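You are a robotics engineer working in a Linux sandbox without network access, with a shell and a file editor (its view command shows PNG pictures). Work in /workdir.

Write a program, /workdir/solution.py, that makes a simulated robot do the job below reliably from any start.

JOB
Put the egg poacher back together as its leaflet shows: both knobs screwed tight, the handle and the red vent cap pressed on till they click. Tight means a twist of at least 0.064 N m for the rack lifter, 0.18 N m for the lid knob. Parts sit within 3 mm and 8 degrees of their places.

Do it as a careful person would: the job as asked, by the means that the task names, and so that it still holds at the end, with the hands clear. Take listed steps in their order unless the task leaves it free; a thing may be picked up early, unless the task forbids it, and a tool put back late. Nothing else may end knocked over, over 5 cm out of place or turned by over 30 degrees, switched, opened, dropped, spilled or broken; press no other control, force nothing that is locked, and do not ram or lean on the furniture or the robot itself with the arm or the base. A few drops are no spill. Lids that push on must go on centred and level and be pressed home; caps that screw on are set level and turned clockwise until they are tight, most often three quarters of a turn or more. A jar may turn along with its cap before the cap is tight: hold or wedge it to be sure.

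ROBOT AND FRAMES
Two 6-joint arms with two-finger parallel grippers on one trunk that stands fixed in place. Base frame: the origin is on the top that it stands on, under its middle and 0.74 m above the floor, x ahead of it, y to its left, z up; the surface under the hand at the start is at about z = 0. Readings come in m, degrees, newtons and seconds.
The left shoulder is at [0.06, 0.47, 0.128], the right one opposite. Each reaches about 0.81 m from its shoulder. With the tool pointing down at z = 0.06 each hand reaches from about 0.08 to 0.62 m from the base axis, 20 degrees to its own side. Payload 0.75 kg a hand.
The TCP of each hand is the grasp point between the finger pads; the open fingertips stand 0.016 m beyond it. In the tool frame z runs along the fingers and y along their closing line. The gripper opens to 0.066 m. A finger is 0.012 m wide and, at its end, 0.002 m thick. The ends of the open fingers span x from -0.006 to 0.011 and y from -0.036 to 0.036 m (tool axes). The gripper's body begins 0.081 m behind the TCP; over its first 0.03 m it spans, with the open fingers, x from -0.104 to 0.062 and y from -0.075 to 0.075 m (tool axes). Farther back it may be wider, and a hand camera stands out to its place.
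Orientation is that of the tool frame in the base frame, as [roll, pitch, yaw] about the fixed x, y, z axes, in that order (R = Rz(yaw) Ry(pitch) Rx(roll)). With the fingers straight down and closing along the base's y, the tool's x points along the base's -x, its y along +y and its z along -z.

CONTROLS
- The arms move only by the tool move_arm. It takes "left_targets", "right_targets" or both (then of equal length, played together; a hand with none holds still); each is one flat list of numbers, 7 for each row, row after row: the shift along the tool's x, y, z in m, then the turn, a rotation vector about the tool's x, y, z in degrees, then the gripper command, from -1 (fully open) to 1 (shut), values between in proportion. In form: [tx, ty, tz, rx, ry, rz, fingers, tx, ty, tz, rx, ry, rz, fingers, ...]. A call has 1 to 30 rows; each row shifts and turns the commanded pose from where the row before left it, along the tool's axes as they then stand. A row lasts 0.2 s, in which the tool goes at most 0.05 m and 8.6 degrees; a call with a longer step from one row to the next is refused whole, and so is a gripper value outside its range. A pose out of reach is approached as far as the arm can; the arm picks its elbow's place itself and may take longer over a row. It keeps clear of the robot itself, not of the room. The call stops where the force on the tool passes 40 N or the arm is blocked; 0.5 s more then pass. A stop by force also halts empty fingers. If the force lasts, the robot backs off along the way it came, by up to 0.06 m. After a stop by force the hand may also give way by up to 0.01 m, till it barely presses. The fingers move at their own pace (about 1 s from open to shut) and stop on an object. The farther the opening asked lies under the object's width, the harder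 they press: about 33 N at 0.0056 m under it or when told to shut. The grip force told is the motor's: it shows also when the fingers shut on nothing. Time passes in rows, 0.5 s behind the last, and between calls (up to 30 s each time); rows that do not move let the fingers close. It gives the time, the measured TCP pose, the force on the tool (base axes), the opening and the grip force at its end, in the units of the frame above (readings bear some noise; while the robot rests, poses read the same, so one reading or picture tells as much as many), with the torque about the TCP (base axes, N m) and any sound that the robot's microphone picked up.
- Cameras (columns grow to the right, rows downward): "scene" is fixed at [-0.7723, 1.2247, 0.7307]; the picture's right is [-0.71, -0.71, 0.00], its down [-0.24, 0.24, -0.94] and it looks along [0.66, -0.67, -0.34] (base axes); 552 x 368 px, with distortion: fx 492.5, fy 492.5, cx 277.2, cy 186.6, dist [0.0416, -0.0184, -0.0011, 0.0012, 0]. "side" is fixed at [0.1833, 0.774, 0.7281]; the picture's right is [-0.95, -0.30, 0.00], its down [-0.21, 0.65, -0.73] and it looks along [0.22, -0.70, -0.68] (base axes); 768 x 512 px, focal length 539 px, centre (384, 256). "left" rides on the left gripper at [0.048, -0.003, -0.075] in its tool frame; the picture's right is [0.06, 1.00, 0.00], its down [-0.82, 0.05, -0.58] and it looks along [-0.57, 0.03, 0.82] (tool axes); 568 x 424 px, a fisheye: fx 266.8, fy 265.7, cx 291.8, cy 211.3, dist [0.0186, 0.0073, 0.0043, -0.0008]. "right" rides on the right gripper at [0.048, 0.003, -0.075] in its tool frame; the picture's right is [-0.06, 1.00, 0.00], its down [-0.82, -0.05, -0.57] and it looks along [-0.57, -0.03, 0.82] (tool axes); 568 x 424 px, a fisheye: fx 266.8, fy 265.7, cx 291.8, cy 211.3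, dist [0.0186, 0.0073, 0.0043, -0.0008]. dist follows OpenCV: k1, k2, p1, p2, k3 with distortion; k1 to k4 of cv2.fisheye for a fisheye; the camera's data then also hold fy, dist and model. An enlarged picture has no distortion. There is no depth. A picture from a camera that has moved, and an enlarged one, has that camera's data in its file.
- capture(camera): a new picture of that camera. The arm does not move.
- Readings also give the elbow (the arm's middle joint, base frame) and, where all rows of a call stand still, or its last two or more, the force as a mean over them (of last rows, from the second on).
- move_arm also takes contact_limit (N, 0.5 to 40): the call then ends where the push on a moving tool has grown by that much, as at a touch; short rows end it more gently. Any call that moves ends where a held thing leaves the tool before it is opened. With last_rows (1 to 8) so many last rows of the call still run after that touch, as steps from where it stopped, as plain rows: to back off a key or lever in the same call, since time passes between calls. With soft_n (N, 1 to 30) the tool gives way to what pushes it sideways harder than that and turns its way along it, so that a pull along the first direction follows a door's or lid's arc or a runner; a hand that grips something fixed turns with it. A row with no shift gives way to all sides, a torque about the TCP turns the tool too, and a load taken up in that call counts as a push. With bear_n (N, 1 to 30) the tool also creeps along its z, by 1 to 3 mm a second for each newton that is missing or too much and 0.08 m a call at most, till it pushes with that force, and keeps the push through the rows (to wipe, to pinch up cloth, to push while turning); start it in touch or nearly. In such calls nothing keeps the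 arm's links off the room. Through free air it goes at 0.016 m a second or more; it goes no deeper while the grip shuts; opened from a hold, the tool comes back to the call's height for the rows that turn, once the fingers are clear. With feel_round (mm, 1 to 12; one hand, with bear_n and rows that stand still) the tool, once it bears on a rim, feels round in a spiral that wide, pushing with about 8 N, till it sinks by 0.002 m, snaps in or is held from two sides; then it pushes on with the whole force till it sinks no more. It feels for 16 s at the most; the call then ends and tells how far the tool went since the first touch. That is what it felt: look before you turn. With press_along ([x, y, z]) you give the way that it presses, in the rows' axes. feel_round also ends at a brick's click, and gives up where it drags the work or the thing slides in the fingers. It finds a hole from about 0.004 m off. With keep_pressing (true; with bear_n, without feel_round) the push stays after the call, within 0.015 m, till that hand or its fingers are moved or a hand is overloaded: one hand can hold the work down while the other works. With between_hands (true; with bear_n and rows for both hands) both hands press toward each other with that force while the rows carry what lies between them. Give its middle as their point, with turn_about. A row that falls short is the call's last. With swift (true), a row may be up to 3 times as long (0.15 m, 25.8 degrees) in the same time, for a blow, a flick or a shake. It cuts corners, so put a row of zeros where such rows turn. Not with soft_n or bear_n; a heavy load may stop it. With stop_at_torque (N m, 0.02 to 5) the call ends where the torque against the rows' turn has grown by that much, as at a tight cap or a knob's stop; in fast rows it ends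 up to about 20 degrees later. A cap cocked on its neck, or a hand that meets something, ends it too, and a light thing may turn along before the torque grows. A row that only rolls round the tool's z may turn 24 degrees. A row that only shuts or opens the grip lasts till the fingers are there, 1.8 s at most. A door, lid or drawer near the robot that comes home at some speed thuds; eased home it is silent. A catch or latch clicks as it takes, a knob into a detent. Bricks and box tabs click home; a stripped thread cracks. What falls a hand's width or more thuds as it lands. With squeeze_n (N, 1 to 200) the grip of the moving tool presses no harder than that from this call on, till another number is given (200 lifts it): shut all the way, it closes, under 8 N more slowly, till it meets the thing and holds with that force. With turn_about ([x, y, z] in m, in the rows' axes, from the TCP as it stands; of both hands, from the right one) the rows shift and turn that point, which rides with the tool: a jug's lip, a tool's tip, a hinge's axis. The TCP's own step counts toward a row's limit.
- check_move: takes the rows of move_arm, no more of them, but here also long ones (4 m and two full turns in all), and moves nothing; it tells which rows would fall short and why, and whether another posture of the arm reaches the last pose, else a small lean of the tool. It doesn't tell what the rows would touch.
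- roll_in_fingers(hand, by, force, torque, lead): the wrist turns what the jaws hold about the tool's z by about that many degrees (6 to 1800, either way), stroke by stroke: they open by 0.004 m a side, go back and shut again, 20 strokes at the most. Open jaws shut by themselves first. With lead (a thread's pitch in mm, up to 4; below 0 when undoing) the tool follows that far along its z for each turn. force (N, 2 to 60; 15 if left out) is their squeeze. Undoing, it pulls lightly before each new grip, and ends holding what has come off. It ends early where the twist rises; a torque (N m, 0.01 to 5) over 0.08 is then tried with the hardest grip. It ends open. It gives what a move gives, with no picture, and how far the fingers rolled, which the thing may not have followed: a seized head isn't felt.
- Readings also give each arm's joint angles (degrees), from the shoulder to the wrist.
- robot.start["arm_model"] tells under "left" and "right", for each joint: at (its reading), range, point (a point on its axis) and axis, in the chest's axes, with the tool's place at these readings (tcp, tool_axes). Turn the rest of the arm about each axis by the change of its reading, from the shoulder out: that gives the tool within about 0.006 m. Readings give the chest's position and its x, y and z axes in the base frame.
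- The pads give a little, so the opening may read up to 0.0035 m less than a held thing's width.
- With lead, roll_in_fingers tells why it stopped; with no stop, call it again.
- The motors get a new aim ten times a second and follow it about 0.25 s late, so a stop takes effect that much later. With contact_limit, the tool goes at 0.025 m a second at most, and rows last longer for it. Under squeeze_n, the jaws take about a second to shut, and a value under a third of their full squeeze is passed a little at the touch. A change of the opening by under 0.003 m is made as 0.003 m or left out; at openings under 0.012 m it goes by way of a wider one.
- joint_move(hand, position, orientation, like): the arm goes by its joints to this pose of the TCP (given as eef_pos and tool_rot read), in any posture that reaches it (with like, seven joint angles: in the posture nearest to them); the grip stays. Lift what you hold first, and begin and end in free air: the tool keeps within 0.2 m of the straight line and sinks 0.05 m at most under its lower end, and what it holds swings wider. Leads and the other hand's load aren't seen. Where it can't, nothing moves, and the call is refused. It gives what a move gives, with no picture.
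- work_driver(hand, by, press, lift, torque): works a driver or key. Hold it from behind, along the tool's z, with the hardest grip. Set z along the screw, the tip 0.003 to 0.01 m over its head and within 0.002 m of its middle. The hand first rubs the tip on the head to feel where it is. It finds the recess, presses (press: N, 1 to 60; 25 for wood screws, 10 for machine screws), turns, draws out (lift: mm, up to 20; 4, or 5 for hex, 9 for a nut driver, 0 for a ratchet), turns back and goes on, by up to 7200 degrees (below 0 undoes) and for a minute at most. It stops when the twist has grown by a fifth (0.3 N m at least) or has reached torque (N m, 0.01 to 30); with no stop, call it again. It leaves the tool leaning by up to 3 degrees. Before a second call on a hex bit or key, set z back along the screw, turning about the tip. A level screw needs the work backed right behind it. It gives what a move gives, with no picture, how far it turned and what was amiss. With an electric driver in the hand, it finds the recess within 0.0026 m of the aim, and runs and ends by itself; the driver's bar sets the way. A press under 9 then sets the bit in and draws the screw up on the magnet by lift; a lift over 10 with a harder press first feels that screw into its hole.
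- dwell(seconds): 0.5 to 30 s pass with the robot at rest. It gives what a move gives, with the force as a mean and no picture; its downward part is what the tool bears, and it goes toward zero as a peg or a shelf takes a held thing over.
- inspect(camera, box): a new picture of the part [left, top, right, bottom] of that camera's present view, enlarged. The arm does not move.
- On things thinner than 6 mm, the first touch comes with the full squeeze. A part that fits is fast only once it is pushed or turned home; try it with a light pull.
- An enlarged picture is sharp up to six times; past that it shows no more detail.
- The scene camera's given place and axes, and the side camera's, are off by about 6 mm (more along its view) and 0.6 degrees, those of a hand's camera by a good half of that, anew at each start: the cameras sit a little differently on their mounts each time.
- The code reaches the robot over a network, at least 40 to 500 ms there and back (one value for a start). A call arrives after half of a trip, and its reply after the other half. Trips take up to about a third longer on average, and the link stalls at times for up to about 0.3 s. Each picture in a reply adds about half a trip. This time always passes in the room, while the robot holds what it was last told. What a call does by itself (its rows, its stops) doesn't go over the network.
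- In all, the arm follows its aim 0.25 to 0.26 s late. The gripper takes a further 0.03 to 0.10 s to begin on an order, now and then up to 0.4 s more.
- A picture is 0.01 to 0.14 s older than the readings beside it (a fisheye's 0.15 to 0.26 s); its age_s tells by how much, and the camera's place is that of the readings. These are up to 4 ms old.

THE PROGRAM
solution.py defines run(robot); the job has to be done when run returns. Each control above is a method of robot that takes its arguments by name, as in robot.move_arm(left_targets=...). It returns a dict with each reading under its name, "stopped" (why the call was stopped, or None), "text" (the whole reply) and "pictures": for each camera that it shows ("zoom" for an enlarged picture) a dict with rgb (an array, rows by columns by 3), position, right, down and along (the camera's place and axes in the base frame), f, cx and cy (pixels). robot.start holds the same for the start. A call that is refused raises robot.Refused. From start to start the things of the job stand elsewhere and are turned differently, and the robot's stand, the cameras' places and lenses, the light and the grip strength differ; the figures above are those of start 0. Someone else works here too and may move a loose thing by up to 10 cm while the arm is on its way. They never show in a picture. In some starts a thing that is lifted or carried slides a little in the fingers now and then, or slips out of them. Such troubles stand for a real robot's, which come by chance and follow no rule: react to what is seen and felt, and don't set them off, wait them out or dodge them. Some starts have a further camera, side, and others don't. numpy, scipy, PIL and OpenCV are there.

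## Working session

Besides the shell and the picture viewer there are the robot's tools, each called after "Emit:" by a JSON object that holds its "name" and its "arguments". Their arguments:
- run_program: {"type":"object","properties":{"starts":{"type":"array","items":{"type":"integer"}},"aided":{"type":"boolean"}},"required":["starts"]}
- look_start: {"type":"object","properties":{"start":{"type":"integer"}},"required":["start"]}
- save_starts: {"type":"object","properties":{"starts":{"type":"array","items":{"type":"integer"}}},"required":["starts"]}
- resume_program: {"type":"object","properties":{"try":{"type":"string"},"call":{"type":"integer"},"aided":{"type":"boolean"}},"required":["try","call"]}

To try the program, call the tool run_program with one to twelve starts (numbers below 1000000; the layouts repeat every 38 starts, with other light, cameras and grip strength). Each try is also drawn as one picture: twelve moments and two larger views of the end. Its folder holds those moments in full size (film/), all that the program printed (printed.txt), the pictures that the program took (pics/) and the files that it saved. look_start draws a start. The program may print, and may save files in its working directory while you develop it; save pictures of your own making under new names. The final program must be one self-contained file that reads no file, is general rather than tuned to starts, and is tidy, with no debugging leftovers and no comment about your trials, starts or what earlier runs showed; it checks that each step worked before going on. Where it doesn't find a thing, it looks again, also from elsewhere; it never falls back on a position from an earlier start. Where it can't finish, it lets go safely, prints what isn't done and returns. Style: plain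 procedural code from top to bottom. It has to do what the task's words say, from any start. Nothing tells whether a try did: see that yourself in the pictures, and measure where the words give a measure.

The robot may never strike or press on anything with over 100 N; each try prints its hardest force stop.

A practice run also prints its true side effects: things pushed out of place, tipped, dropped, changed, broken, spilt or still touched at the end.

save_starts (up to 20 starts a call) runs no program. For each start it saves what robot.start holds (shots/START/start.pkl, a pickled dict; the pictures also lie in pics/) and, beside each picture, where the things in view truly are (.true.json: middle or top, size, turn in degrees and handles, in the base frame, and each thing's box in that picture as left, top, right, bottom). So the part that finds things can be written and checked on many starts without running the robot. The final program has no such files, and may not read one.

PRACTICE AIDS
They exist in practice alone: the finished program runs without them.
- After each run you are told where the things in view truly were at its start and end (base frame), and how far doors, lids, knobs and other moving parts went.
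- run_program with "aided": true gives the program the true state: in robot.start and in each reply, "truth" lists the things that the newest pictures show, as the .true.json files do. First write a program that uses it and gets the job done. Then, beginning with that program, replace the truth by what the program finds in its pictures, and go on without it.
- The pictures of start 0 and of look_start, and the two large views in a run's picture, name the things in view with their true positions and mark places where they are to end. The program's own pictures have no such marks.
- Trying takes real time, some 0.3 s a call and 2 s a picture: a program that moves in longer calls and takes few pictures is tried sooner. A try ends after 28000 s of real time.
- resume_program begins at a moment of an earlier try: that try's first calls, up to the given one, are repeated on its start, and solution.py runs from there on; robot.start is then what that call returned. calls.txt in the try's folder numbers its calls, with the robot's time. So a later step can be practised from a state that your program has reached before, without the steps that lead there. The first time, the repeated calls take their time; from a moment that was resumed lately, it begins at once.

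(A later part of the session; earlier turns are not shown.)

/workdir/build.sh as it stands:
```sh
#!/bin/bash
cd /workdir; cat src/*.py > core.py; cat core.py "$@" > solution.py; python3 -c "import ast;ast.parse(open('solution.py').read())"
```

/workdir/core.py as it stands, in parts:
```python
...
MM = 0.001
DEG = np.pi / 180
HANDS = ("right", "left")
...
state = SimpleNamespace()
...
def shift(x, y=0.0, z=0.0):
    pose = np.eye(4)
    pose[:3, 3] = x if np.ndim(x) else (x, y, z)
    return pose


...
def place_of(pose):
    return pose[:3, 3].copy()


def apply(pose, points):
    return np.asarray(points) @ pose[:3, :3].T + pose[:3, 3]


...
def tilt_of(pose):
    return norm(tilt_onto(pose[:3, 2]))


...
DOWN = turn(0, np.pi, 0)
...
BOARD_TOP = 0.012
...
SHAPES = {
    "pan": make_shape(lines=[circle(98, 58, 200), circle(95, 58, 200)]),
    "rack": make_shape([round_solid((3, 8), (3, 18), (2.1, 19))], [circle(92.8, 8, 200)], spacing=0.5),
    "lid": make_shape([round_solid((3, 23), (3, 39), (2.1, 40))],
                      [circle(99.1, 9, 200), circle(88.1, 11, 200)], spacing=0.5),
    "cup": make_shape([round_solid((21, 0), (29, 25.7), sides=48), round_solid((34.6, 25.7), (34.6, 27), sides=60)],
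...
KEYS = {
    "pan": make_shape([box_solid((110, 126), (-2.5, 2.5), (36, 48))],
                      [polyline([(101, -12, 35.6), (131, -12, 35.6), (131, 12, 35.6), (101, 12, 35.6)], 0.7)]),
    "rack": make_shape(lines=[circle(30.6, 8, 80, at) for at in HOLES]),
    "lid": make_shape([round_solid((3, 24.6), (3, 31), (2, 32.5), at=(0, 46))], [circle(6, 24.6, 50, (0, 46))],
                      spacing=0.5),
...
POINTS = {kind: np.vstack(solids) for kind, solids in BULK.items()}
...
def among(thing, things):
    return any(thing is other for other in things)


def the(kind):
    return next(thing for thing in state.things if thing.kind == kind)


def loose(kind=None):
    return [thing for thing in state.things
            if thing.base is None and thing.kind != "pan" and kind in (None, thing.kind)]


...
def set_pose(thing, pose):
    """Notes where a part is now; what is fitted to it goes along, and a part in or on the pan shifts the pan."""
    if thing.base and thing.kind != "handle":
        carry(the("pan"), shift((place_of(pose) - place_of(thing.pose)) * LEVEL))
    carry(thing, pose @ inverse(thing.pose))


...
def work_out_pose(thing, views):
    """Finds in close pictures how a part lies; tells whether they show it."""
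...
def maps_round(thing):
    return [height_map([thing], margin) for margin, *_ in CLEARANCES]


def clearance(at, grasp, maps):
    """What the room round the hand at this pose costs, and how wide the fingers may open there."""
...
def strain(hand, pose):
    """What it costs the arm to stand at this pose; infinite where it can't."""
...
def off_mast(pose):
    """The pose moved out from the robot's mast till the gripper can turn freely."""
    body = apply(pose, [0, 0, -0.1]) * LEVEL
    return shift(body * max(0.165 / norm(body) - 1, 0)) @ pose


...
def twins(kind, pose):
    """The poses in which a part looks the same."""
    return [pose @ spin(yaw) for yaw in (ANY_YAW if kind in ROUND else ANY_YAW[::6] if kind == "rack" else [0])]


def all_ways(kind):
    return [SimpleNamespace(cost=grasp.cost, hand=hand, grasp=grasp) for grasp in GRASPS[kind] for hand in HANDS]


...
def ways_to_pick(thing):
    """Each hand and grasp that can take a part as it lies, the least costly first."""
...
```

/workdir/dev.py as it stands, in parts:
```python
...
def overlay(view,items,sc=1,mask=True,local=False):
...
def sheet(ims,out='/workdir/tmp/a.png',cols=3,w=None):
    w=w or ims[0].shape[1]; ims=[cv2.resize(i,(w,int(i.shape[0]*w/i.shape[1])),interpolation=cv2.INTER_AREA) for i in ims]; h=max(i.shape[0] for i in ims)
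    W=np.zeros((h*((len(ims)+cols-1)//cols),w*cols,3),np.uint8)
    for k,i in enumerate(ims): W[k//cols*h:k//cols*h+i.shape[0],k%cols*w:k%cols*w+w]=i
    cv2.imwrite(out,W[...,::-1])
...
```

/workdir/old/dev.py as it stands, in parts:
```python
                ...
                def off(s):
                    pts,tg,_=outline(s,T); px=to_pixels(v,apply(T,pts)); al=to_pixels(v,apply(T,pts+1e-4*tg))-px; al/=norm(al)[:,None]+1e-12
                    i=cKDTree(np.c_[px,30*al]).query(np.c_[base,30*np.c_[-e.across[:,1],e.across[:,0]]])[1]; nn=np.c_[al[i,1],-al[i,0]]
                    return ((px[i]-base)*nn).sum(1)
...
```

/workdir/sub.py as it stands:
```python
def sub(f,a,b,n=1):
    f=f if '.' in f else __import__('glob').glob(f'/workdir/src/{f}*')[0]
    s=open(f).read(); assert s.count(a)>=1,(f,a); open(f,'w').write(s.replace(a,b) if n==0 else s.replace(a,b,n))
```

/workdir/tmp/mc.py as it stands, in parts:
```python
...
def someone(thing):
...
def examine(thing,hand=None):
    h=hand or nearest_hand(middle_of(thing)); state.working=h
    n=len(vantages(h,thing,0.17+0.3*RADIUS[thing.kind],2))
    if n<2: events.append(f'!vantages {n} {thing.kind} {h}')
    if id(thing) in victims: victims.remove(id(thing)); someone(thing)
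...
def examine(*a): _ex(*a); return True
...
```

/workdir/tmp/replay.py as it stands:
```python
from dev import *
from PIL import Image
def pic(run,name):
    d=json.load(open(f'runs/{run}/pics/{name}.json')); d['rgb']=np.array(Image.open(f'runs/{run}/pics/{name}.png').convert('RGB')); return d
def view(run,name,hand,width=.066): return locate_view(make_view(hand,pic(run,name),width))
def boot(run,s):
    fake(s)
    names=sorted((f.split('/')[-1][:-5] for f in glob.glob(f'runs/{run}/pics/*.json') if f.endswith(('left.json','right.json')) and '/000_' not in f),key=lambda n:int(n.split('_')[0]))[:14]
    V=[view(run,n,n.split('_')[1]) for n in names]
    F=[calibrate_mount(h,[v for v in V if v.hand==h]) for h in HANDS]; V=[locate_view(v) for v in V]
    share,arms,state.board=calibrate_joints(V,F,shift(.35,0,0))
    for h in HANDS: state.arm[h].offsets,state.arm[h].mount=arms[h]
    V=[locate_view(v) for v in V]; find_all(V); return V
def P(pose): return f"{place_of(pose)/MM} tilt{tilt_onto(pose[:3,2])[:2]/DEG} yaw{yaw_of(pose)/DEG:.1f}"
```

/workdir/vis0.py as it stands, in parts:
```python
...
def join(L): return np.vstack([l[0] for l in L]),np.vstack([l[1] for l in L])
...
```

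View /workdir/runs/065_start148/film.png

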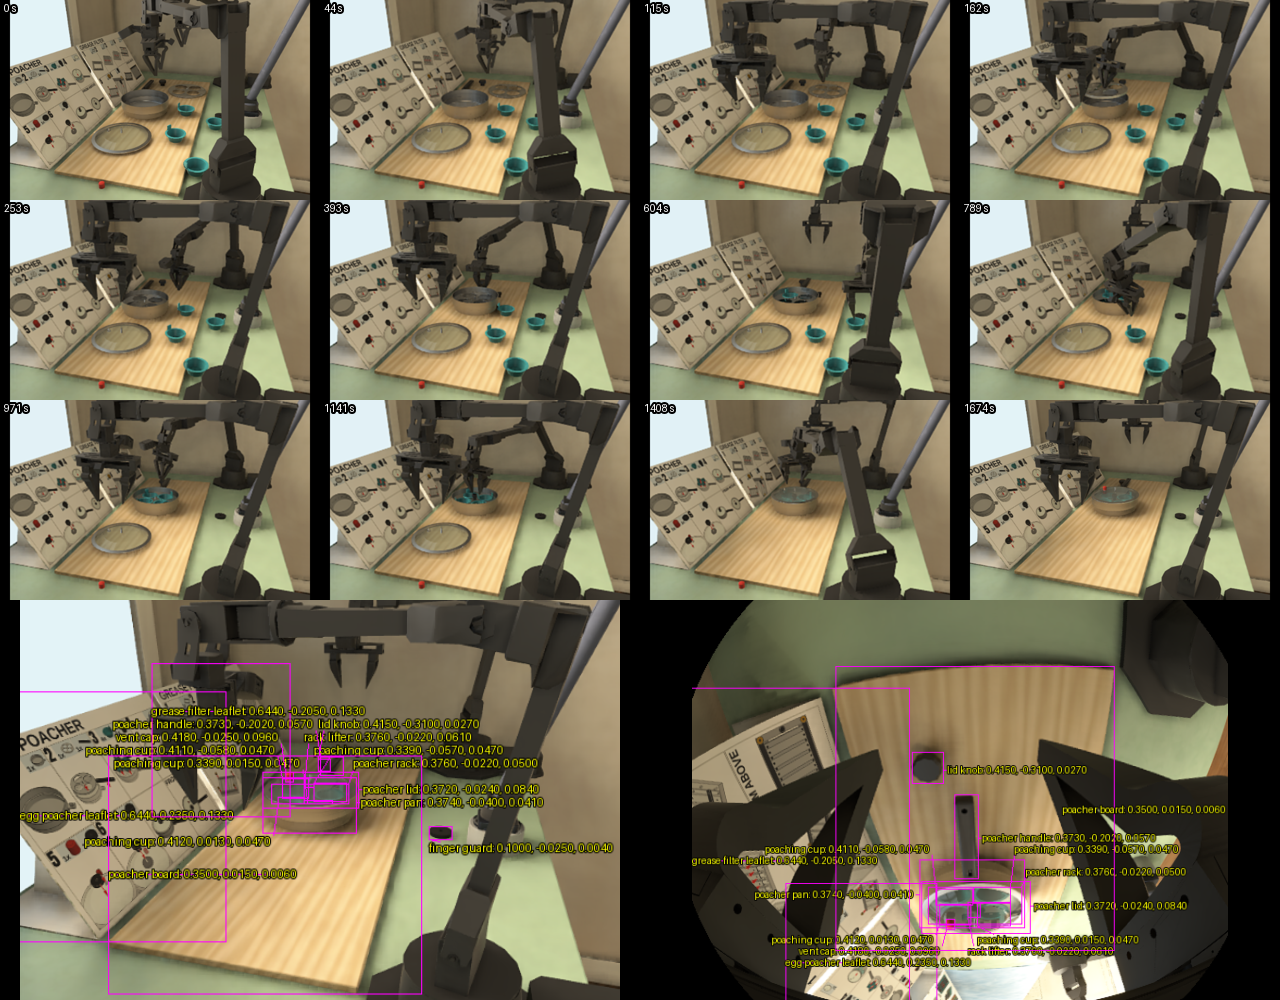

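```bash
cd /workdir && ls runs/065_start148/pics | sort -n | tail -24 | tr '\n' ' '; ls shots | sort -n | tr '\n' ' '
```

```text
1131_zoom.json 1131_zoom.png 1138_zoom.json 1138_zoom.png 1145_zoom.json 1145_zoom.png 1149_zoom.json 1149_zoom.png 1152_zoom.json 1152_zoom.png 1157_zoom.json 1157_zoom.png 1164_zoom.json 1164_zoom.png 1171_zoom.json 1171_zoom.png 1175_zoom.json 1175_zoom.png 1179_zoom.json 1179_zoom.png 1184_zoom.json 1184_zoom.png 1190_zoom.json 1190_zoom.png 0 1 2 3 4 5 6 7 8 9 10 11 12 13 14 15 16 17 18 19 20 21 22 23 24 25 26 27 28 29 30 31 32 33 34 35 36 37 38 39 40 41 42 43 44 45 46 47 48 49 50 51 52 53 54 55 56 57 
```

Emit:
{"name": "save_starts", "arguments": {"starts": [148]}}

```text
shots/148: start.pkl, pics/000_scene.true.json, pics/000_right.true.json, pics/000_left.true.json, pics/000_side.true.json
```

```bash
cd /workdir && cat > tmp/r148.py <<'EOF'
sys_=__import__('sys'); sys_.path.insert(0,'/workdir/tmp')
from replay import *
V=boot('065_start148',148)
for t in state.things: print(t.kind,P(t.pose))
print('board',P(state.board),{h:(state.arm[h].offsets/DEG).round(1) for h in HANDS})
g=the('guard')
vs=[view('065_start148',n,'right') for n in ('1184_zoom','1190_zoom')]
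print([np.round(place_of(v.camera),3) for v in vs])
state.things=[t for t in state.things if t.kind!='cup']
print(work_out_pose(g,vs),P(g.pose))
W=ways_to_pick(g); print(len(W),[(w.hand,round(w.cost,1)) for w in W[:6]])
pickle.dump(dict(things=state.things,board=state.board,arm={h:(a.offsets,a.mount) for h,a in state.arm.items()}),open('tmp/s148.pkl','wb'))
sheet([overlay(v,[(SHAPES['guard'],g.pose)]) for v in vs],cols=2)
maps=maps_round(g)
for way in all_ways('guard'):
    r=[]
    for pose in twins('guard',g.pose):
        at=pose@way.grasp.pose
        r.append('S' if strain(way.hand,at)==np.inf else 'M' if strain(way.hand, off_mast(shift(0, 0, 0.04) @ at))==np.inf else 'C' if clearance(at,way.grasp,maps)[0]==np.inf else 'o')
    print(way.hand.ljust(5),round(tilt_of(way.grasp.pose@DOWN)/DEG),''.join(r))
EOF
./py tmp/r148.py
```

```text
pan [410.78  13.6   11.64] tilt[ 0.1  -0.04] yaw-89.9
lid [414.83 249.55  11.68] tilt[-0.1   0.06] yaw0.2
rack [ 282.34 -248.9    13.  ] tilt[-0.05 -0.17] yaw0.3
cup [120.49  67.48  -0.74] tilt[ 0.28 -0.2 ] yaw174.0
cup [239.3  210.88  10.29] tilt[-0.89 -0.22] yaw-33.7
cup [241.35   7.43  11.33] tilt[ 0.5  -0.11] yaw-5.6
cup [152.43 345.61  -0.05] tilt[0.09 0.  ] yaw37.8
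cap [377.94 468.83  -0.77] tilt[ 0.07 -0.07] yaw-1.1
handle [ 489.1  -259.67   12.01] tilt[0.28 0.03] yaw91.6
guard [107.21 -27.73   0.38] tilt[-0.08 -0.14] yaw-0.6
knob [ 422.47 -308.19   12.36] tilt[0.01 0.  ] yaw-0.9
lifter [ 428.97 -147.81   11.75] tilt[-0.03 -0.14] yaw0.6
board [356.14  15.58   0.  ] tilt[0. 0.] yaw0.3 {'right': array([ 0. , -0.3, -0.1,  0.8, -1.5, -1.6]), 'left': array([ 1.8,  0.5, -1.3, -3.9,  0.5, -0.3])}
[array([ 0.1 , -0.2 ,  0.18]), array([ 0.28, -0.03,  0.18])]
True [105.92 -25.28  -2.16] tilt[-0.05 -0.04] yaw-0.4
0 []
right 0 CCCCCCCCCCCCCCCCCSSCCCCC
left  0 CCCCCCSSCCCCCCCCCCCCCCCC
right 10 CCCCCCCCCCCCCCCCCSSCCCCC
left  10 CCCCCCSSCCCCCCCCCCCCCCCC
right 10 CCCCCCCCCCCCCCCCCSSCCCCC
left  10 CCCCCCSSCCCCCCCCCCCCCCCC
right 20 CCCCCCCCCCCCCCCCCSSSCCCC
left  20 CCCCMMSSCCCCCCCCCCCCCCCC
right 20 CCCCCCCCCCCCCCCCCMSCCCCC
left  20 CCCCCCSMCCCCCCCMMMMMCCCC
right 30 CCCCCCCCCCCCCCCCCSSSCCCC
left  30 CCMMMMSSMCCCCCCCCCCCCCCC
```

```bash
cd /workdir; cat tmp/mc.py; for k in guard cap lifter knob handle; do echo -n "$k z: "; grep -h "exam $k True" runs/0{44,60,61,62}_*/log.txt | sed 's/.*-> \[//; s/\].*//' | awk '{z=$3; if(z<6) print z; else if (z<16) print z-12}' | sort -n | awk '{a[NR]=$1} END{print NR, a[1],a[2],a[3],a[4],"med",a[int(NR/2)],a[NR-2],a[NR-1],a[NR]}'; done; grep -h -A3 "PICK guard" runs/06[12]_*/log.txt | grep -E "refit guard|sink" | cut -c1-150 | paste - - | sed 's/tilt.*sink/sink/' | head -30
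```

```text
from dev import *
import core as C
def setup(s):
    begin(SimpleNamespace(start=load('/workdir/shots/0/start.pkl')))
    T=truths(s); b=[t for t in T if 'board' in t['name']][0]
    state.board=shift(b['centre'][0],b['centre'][1],0)@spin((b['yaw']+90)*DEG)
    for t in T:
        k=t['name'].split()[-1]
        if k not in SHAPES: continue
        R=spin(t['yaw']*DEG+(np.pi/2 if k=='cup' else 0))
        if t['tilt']>5: p=shift(t['centre'])@turn(0,-t['tilt']*DEG,0)@R@shift(-MIDDLE[k])
        else: p=shift(t['centre'][0],t['centre'][1],t['foot_top_z'][0])@R@shift(-.016 if k=='pan' else 0)
        state.things.append(make_thing(k,p))
    return len(state.things)==12
events=[]; LIE=__import__('os').environ.get('LIE')
def someone(thing):
    H=height_map([thing]); 
    for _ in range(200):
        d=rng.uniform(.03,.1)*heading(rng.uniform(0,7)); p=levelled(shift(d)@thing.pose)
        pts=np.vstack([apply(p,(POINTS[thing.kind]-MIDDLE[thing.kind])*f+MIDDLE[thing.kind]) for f in (1.03,.7,.4,0)]); h=height_at(H,pts)
        if h.max()<.0125 and (h.max()==h.min() or h[len(pts)//4:].min()>.01) and .08<p[0,3]<.52 and abs(p[1,3])<.5:
            p[2,3]=h.max(); k=thing.kind
            if LIE and k in('cup','lifter','knob','cap'):
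                p=settle(k,shift(apply(p,MIDDLE[k]))@turn(heading(rng.uniform(0,7))*(165*DEG if k=='cup' else 1.5))@spin(rng.uniform(0,7))@shift(-MIDDLE[k]))
                if height_at(H,apply(p,POINTS[k])).max()>.013: continue
            thing.pose=p; events.append(f'moved {thing.kind} {place_of(p)/MM} {p[:3,2]}'); return
def examine(thing,hand=None):
    h=hand or nearest_hand(middle_of(thing)); state.working=h
    n=len(vantages(h,thing,0.17+0.3*RADIUS[thing.kind],2))
    if n<2: events.append(f'!vantages {n} {thing.kind} {h}')
    if id(thing) in victims: victims.remove(id(thing)); someone(thing)
def pick(thing,way):
    thing.pose=way.start; state.load=thing; state.working=way.hand; state.grasp=way.grasp
    if way.cost>20: events.append(f'{thing.kind} cost {way.cost:.0f} gap {way.gap-way.grasp.width:.3f}')
REST=dict(lifter=80,knob=65,cap=90)
def settle(k,pose):
    t=tilt_of(pose)/DEG; m=apply(pose,MIDDLE[k]); ax=tilt_onto(pose[:3,2]); ax=ax/(norm(ax)+1e-9)
    if t<1: return pose
    n=0 if t<30 else REST[k] if k in REST else 0 if t<95 else 165
    p=turn(ax*n*DEG)@spin(yaw_of(pose)); p=shift(m*LEVEL-apply(p,MIDDLE[k])*LEVEL)@p
    if k in ROUND and n: p=shift(place_of(p))@spin(bearing(p[:3,2]))@turn(0,tilt_of(p),0)
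    P=apply(p,POINTS[k]); p[2,3]=(height_at(height_map(state.things),P)-P[:,2]).max(); return p
def put_down(hand,pose): state.load.pose=settle(state.load.kind,pose); events.append(f'aside {state.load.kind} {tilt_of(pose)/DEG:.0f}'); state.load=None
def offer(hand,base,seat): state.load.pose=base.pose@seat; state.load=None
def drag_pan(goal): set_pose(the('pan'),goal)
def free_the_hand(): events.append('!trouble '+str(sys.exc_info()[1]))
_ex=examine
def examine(*a): _ex(*a); return True
for f in (examine,pick,put_down,offer,drag_pan,free_the_hand): setattr(C,f.__name__,f)
C.press_home=C.let_go=lambda *a:None
C.is_seen_on=C.screw_down=C.square_up=lambda *a:True
C.print=lambda *a:None
if __name__=='__main__':
  for seed in map(int,sys.argv[1:]):
    s=seed%28; rng=np.random.default_rng(seed); events.clear()
    if not setup(s): print(seed,'incomplete',len(state.things)); continue
    victims=[id(t) for t in state.things if t.kind!='pan' and seed>=28 and rng.random()<(.3 if LIE else .5)]
    t=time.time()
    try:
        for n,f in STEPS[1:]: f()
        r='ok'
    except Trouble as e: r=f'FAIL {e}'
    ev=[e for e in events if r!='ok' or not e.startswith('moved')]
    print(seed,s,r,f'{time.time()-t:.0f}s',ev,flush=True)
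guard z: 46 -1. -0.9 -0.8 -0.5 med 1. 2.3 2.4 4.8
cap z: 45 -2.4 -1.4 -1.2 -1 med 0.2 1.6 2.1 2.4
lifter z: 50 0.4 0.6 0.6 0.6 med 1.6 3 3.1 3.5
knob z: 50 -1.2 0 0 0 med 1.1 2.9 2.9 3.2
handle z: 63 -1.8 -1.2 -1 -1 med 0.6 2.8 3 3.3
[942] #97 refit guard 0.92 [0.1 0.1 0.2] -> [127.9 -37.3   1.3] sink True [ 0.4  0.9 -0.4] 32:5 20:6 9:6 5:6 1:4 0:8
[1066] #107 refit guard 0.89 [ 0.3  0.5 -0.3] -> [123.9 -53.2   0.9] sink True [-0.6  0.2 -0.8] 32:4 21:5 10:5 5:5 1:5 1:4
[969] #103 refit guard 0.97 [-0.7 -1.2 -0.5] -> [ 84.4 124.8   0.7] sink False [-0.3  0.  -1.9] 43:5 32:5 20:6 10:6 4:6 2:5 2:13 2:22
[1138] #113 refit guard 0.92 [0.1 0.8 0. ] -> [116.8 -62.5   1.3] sink True [ 1.4  1.8 -0.6] 36:6 24:6 12:4 7:5 1:5 1:7 1:13 1:19
[1189] #119 refit guard 0.94 [ 0.3  0.9 -0.4] -> [118.1 -62.6   1.1] sink False [ 1.2  0.5 -0.8] 30:5 17:5 8:4 4:4 2:5 1:10 1:13 1:16
[1172] #102 refit guard 0.93 [ 0.1  0.6 -0.3] -> [204.1 -80.   13.2] sink True [ 0.1  0.8 -0.3] 33:5 21:5 10:5 5:6 0:3
[1147] #107 refit guard 0.87 [-0.4  0.5  0.1] -> [209.4 -77.6  14.1] sink False [ 0.1 -1.3 -0.9] 32:6 21:6 10:6 4:5 2:4 1:8 1:12 1:14 1:18
[1219] #107 refit guard 0.94 [-1.   3.3  0.1] -> [119.7  13.2   2.3] sink True [ 0.1  1.4 -0.5] 33:4 21:5 11:5 6:4 1:1
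[1290] #125 refit guard 0.92 [0.5 0.3 0. ] -> [101.7 -70.5  -0.2] sink False [ 0.1  0.1 -1.2] 30:6 18:4 10:7 5:5 3:5 1:11 1:18
[1036] #105 refit guard 0.94 [-1.3 -0.6 -0.3] -> [104.3 151.7   2.1] sink True [ 0.4 -0.2  0.1] 43:6 30:6 18:6 9:6 5:6 2:6 -0:6
[1382] #113 refit guard 0.98 [ 0.3  0.3 -0.1] -> [ 91.6 -25.4  -0. ] sink False [ 0.1 -0.3 -2.6] 34:3 22:4 11:4 4:4 3:8 3:11 3:12 3:14 3:16
[1532] #134 refit guard 0.94 [1.3 0.  0.7] -> [ 207.5 -128.3   13.5] sink False [-1.4 -0.2 -0.8] 37:6 25:5 13:6 6:4 4:5 1:6 1:12 1:17
[1044] #108 refit guard 0.90 [ 0.2  0.1 -0.2] -> [104.5 -79.2   0.3] sink True [-1.2  0.  -0.5] 37:5 25:5 13:5 6:5 3:5 1:5 1:12
[1045] #104 refit guard 0.93 [ 0.1  0.6 -0.4] -> [206.6 -77.6  13.5] sink True [-1.4 -0.4 -0.7] 32:5 21:4 10:6 4:4 3:5 1:9 1:12
[1154] #109 refit guard 0.93 [ 0.5  0.3 -0.2] -> [205.6 -50.7  12.6] sink True [ 0.3 -0.1 -0.6] 33:4 20:3 12:5 5:5 2:4 1:9
[1077] #108 refit guard 0.93 [ 0.9 -0.5  0.3] -> [207.6 -77.7  11.8] sink False [-1.6  0.7 -1.6] 32:5 20:5 9:5 5:5 2:5 2:13 2:18
[1018] #104 refit guard 0.92 [0.1 1.1 0.1] -> [210.4 -49.1  14.3] sink True [-0.8  0.4 -0.7] 32:5 20:5 10:5 5:5 3:5 1:6
[1103] #121 refit guard 0.99 [ 0.1 -0.8  0.3] -> [ 79.7 -46.4  -0.6] sink False [ 0.7 -0.6 -2.2] 34:4 23:5 11:5 5:5 2:7 2:11 2:16
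[1107] #115 refit guard 0.87 [ 0.6 -1.3  1.1] -> [103.    5.3   0.1] sink False [-0.8 -0.7 -1.3] 38:4 28:4 15:5 6:4 3:4 1:5 1:8 1:10 1:14 1:21
[1344] #112 refit guard 0.94 [-0.8  0.4 -0.4] -> [ 96.5 -48.9   1.9] sink False [ 1.3 -0.1 -1. ] 32:4 19:5 9:5 6:4 2:6 1:9 1:13 1:16
[1092] #104 refit guard 0.97 [-1.  -0.7  0.3] -> [96.6 39.6  1.1] sink False [-1.2 -0.9 -1.8] 47:5 36:5 24:5 12:4 6:6 3:3 2:10 2:17
[1341] #104 refit guard 0.89 [-0.7  0.6 -0.6] -> [202.5 -83.8  12.3] sink True [ 0.6 -0.9 -0.4] 33:4 22:5 9:5 6:4 3:5 0:9
[1214] #116 refit guard 0.97 [-2.1 -0.2  2.1] -> [105.7  92.6   1.2] sink False [ 0.1 -0.  -0.9] 30:5 18:5 9:5 4:4 2:4 1:8 1:11 1:13 1:15
[1104] #120 refit guard 0.92 [ 0.6  5.8 -0.7] -> [113.7  48.    0.2] sink False [-1.4 -0.2 -1.7] 33:4 22:5 10:5 5:4 2:5 2:10 2:14
```

```bash
cd /workdir && grep -H "exam guard True" runs/0{44,60,61,62}_*/log.txt | grep -E " (4\.8|16\.8)\]" | cut -c1-200; ./py - <<'EOF'
from sub import sub
sub('25', '''def in_sight(heights, eye, points):''', '''def unsunk(kind, pose):
    """A part's pose, raised as far as it reaches into the table or the board."""
    lowest = apply(pose, POINTS[kind])[:, 2].min()
    ground = BOARD_TOP * (lowest > 0.6 * BOARD_TOP)
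    return shift(0, 0, max(ground - lowest, 0)) @ pose


def in_sight(heights, eye, points):''')
sub('45', '''    set_pose(thing, pose)
    if kind in KEYS:''', '''    set_pose(thing, unsunk(kind, pose) if among(thing, loose()) else pose)
    if kind in KEYS:''')
EOF
./build.sh; ./py tmp/r148.py | sed -n 15,16p; nproc; free -g | head -2
python3 - <<'EOF'
s=open('/workdir/tmp/mc.py').read()
s=s.replace("def examine(thing,hand=None):","def examine(thing,hand=None,sides=2):")
s=s.replace("    if id(thing) in victims: victims.remove(id(thing)); someone(thing)\n","""    if id(thing) in victims: victims.remove(id(thing)); someone(thing)
    if among(thing,loose()) and not hasattr(thing,'bias'):
        thing.bias=1; thing.pose=unsunk(thing.kind,shift(0,0,rng.normal(.5,1.5)*MM)@thing.pose)
""")
s=s.replace("C.print=lambda","C.turned_cups=lambda:[]\nC.print=lambda")
s=s.replace("and .08<p[0,3]<.52 and abs(p[1,3])<.5","and .05<p[0,3]<.54 and abs(p[1,3])<.52")
s=s.replace("s=seed%28;","s=seed%38;").replace("seed>=28","seed>=38")
s=s.replace("    victims=[","    off=shift(rng.uniform(-.012,.012),rng.uniform(-.004,.004)); state.board=off@state.board\n    for t in state.things: t.pose=off@t.pose\n    victims=[")
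open('/workdir/tmp/mc.py','w').write(s)
EOF
(time ./py tmp/mc.py 38 39 40 41) 2>&1 | cut -c1-300
```

```text
runs/044_start62/log.txt:[976] #105 exam guard True 0.99 key None [1.4 2.  2.4] -> [109.9 -86.6   4.8] tilt[-0.   0.1] yaw0.2 true[-2  0 -5] t0
True [105.92 -25.28   0.02] tilt[-0.05 -0.04] yaw-0.4
10 [('left', np.float64(1.3)), ('right', np.float64(1.4)), ('right', np.float64(1.6)), ('left', np.float64(1.8)), ('right', np.float64(2.0)), ('left', np.float64(2.2))]
2
               total        used        free      shared  buff/cache   available
Mem:               3           0           3           0           0           3
38 0 ok 2s []
39 1 ok 2s []
40 2 ok 2s ['knob cost 26 gap 0.008']
41 3 ok 2s ['cap cost 23 gap 0.008']

real	0m10.173s
user	0m9.838s
sys	0m0.104s
```

```bash
cd /workdir && grep -A6 "#105 exam guard" runs/044_start62/log.txt | cut -c1-170; (./py tmp/mc.py $(seq 100 219) > tmp/mc_a.txt 2>&1 &  ./py tmp/mc.py $(seq 220 339) > tmp/mc_b.txt 2>&1; wait); cat tmp/mc_a.txt tmp/mc_b.txt | awk '{print $3}' | sort | uniq -c; grep -h FAIL tmp/mc_a.txt tmp/mc_b.txt | cut -c1-420
```

```text
[976] #105 exam guard True 0.99 key None [1.4 2.  2.4] -> [109.9 -86.6   4.8] tilt[-0.   0.1] yaw0.2 true[-2  0 -5] t0
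[976] PICK guard right cost 0.8 w0.044 [109.9 -85.3  22. ] tilt[10.   0.1] yaw90.2v => [388.1 -40.  104. ] tilt[ 8.  -6.1] yaw53.5v
[983] #106 refit guard 0.96 [-0.3  1.4 -0.4] -> [109.5 -85.2   4.4] tilt[0.  0.2] yaw90.4
[994]   sink True [ 0.2  0.5 -0.5] 47:6 35:6 23:5 12:5 5:6 3:5 2:6 1:13
[999] #107 held guard 1.00 [-0.5  0.1  0.3] [-0.2 -0.1  0.1] w 0.0394 true[-1 -2 -4] t0
[1006] #108 held guard 0.97 [0. 0. 0.] [ 0. -0.  0.] w 0.0394 true[-2 -3 -2] t1
[1007] #109 refit lid 0.95 [2.5 4.2 0.7] -> [389.9 -36.8  65.2] tilt[-0.   0.3] yaw-84.3
      6 
      1 got
      1 in
      1 knob",
      5 line
    212 ok
      1 recent
      1 the("lid").base
      1 {kind}",
```

```bash
cd /workdir && grep -hv " ok " tmp/mc_a.txt tmp/mc_b.txt | cut -c1-220; tail -n 1 tmp/mc_a.txt | cut -c1-100; grep -h "!" tmp/mc_a.txt tmp/mc_b.txt | cut -c1-260 | head -20
```

```text
Traceback (most recent call last):
  File "/workdir/tmp/mc.py", line 65, in <module>
    for n,f in STEPS[1:]: f()
                          ~^^
  File "/workdir/core.py", line 2047, in <lambda>
    ("the lid knob", lambda: screw_on("knob")),
                             ~~~~~~~~^^^^^^^^
  File "/workdir/core.py", line 1978, in screw_on
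    install(kind)
    ~~~~~~~^^^^^^
  File "/workdir/core.py", line 1803, in install
    persist(f"fitting the {kind}", fit_part, thing or the(kind), seats)
    ~~~~~~~^^^^^^^^^^^^^^^^^^^^^^^^^^^^^^^^^^^^^^^^^^^^^^^^^^^^^^^^^^^^
  File "/workdir/core.py", line 1789, in persist
    examine(the("lid") if the("lid").base else the("pan"), sides=3)
    ~~~~~~~^^^^^^^^^^^^^^^^^^^^^^^^^^^^^^^^^^^^^^^^^^^^^^^^^^^^^^^^
TypeError: examine() got an unexpected keyword argument 'sides'
219 29 ok 2s []
```

```bash
cd /workdir && sed -i 's/^def examine(\*a): _ex(\*a); return True/def examine(*a,**k): _ex(*a,**k); return True/' tmp/mc.py && (timeout 560 ./py tmp/mc.py $(seq 312 510) > tmp/mc_a.txt 2>&1 &  timeout 560 ./py tmp/mc.py $(seq 511 710) > tmp/mc_b.txt 2>&1; wait); cat tmp/mc_a.txt tmp/mc_b.txt | awk '{print $3}' | sort | uniq -c; grep -h FAIL tmp/mc_a.txt tmp/mc_b.txt | sed "s/'!trouble[^']*',//g; s/\"!trouble[^\"]*\",//g; s/\[0. 0. 1.\]//g" | cut -c1-520
```

```text
      4 FAIL
    395 ok
312 8 FAIL fitting the knob could not be done 4s ['moved handle [ 429.5  -191.62   12.  ] ', 'aside handle 0', 'moved cup [ 88.91 141.61   0.  ] ', 'moved cup [219.2   47.66  12.  ] ', 'moved cup [217.96 377.19  12.  ] ', 'moved cap [303.68 313.23  12.  ] ', 'moved knob [510.64 -40.9   12.  ] ',     "!trouble the knob can't be taken as it lies"]
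496 2 FAIL fitting the knob could not be done 3s ['moved rack [ 260.04 -352.58   12.  ] ', 'moved cup [ 116.07 -115.69    0.  ] ', 'moved lifter [259.65 -91.79  12.  ] ', 'moved knob [502.87 -65.91  12.  ] ',     "!trouble the knob can't be taken as it lies"]
631 23 FAIL fitting the knob could not be done 4s ['moved rack [ 333.25 -263.59   12.  ] ', 'moved cup [213.89 -19.13  12.  ] ', 'moved cup [231.21 258.3   12.  ] ', 'moved cap [271.62 391.77  12.  ] ', 'moved guard [237.25 -65.02  12.  ] ', 'moved knob [501.78 -76.1   12.  ] ',     "!trouble the knob can't be taken as it lies"]
679 33 FAIL fitting the knob could not be done 4s ['moved rack [ 275.18 -288.31   12.  ] ', 'aside lifter 0', 'moved cup [207.84 282.81  12.  ] ', 'moved cup [259.63 397.4   12.  ] ', 'moved guard [107.09  70.74   0.  ] ', 'moved knob [498.46 -34.94  12.  ] ',     "!trouble the knob can't be taken as it lies"]
```

```bash
cd /workdir && ./build.sh && cp core.py tmp/sol_final_c.py
```

```text
(no output)
```

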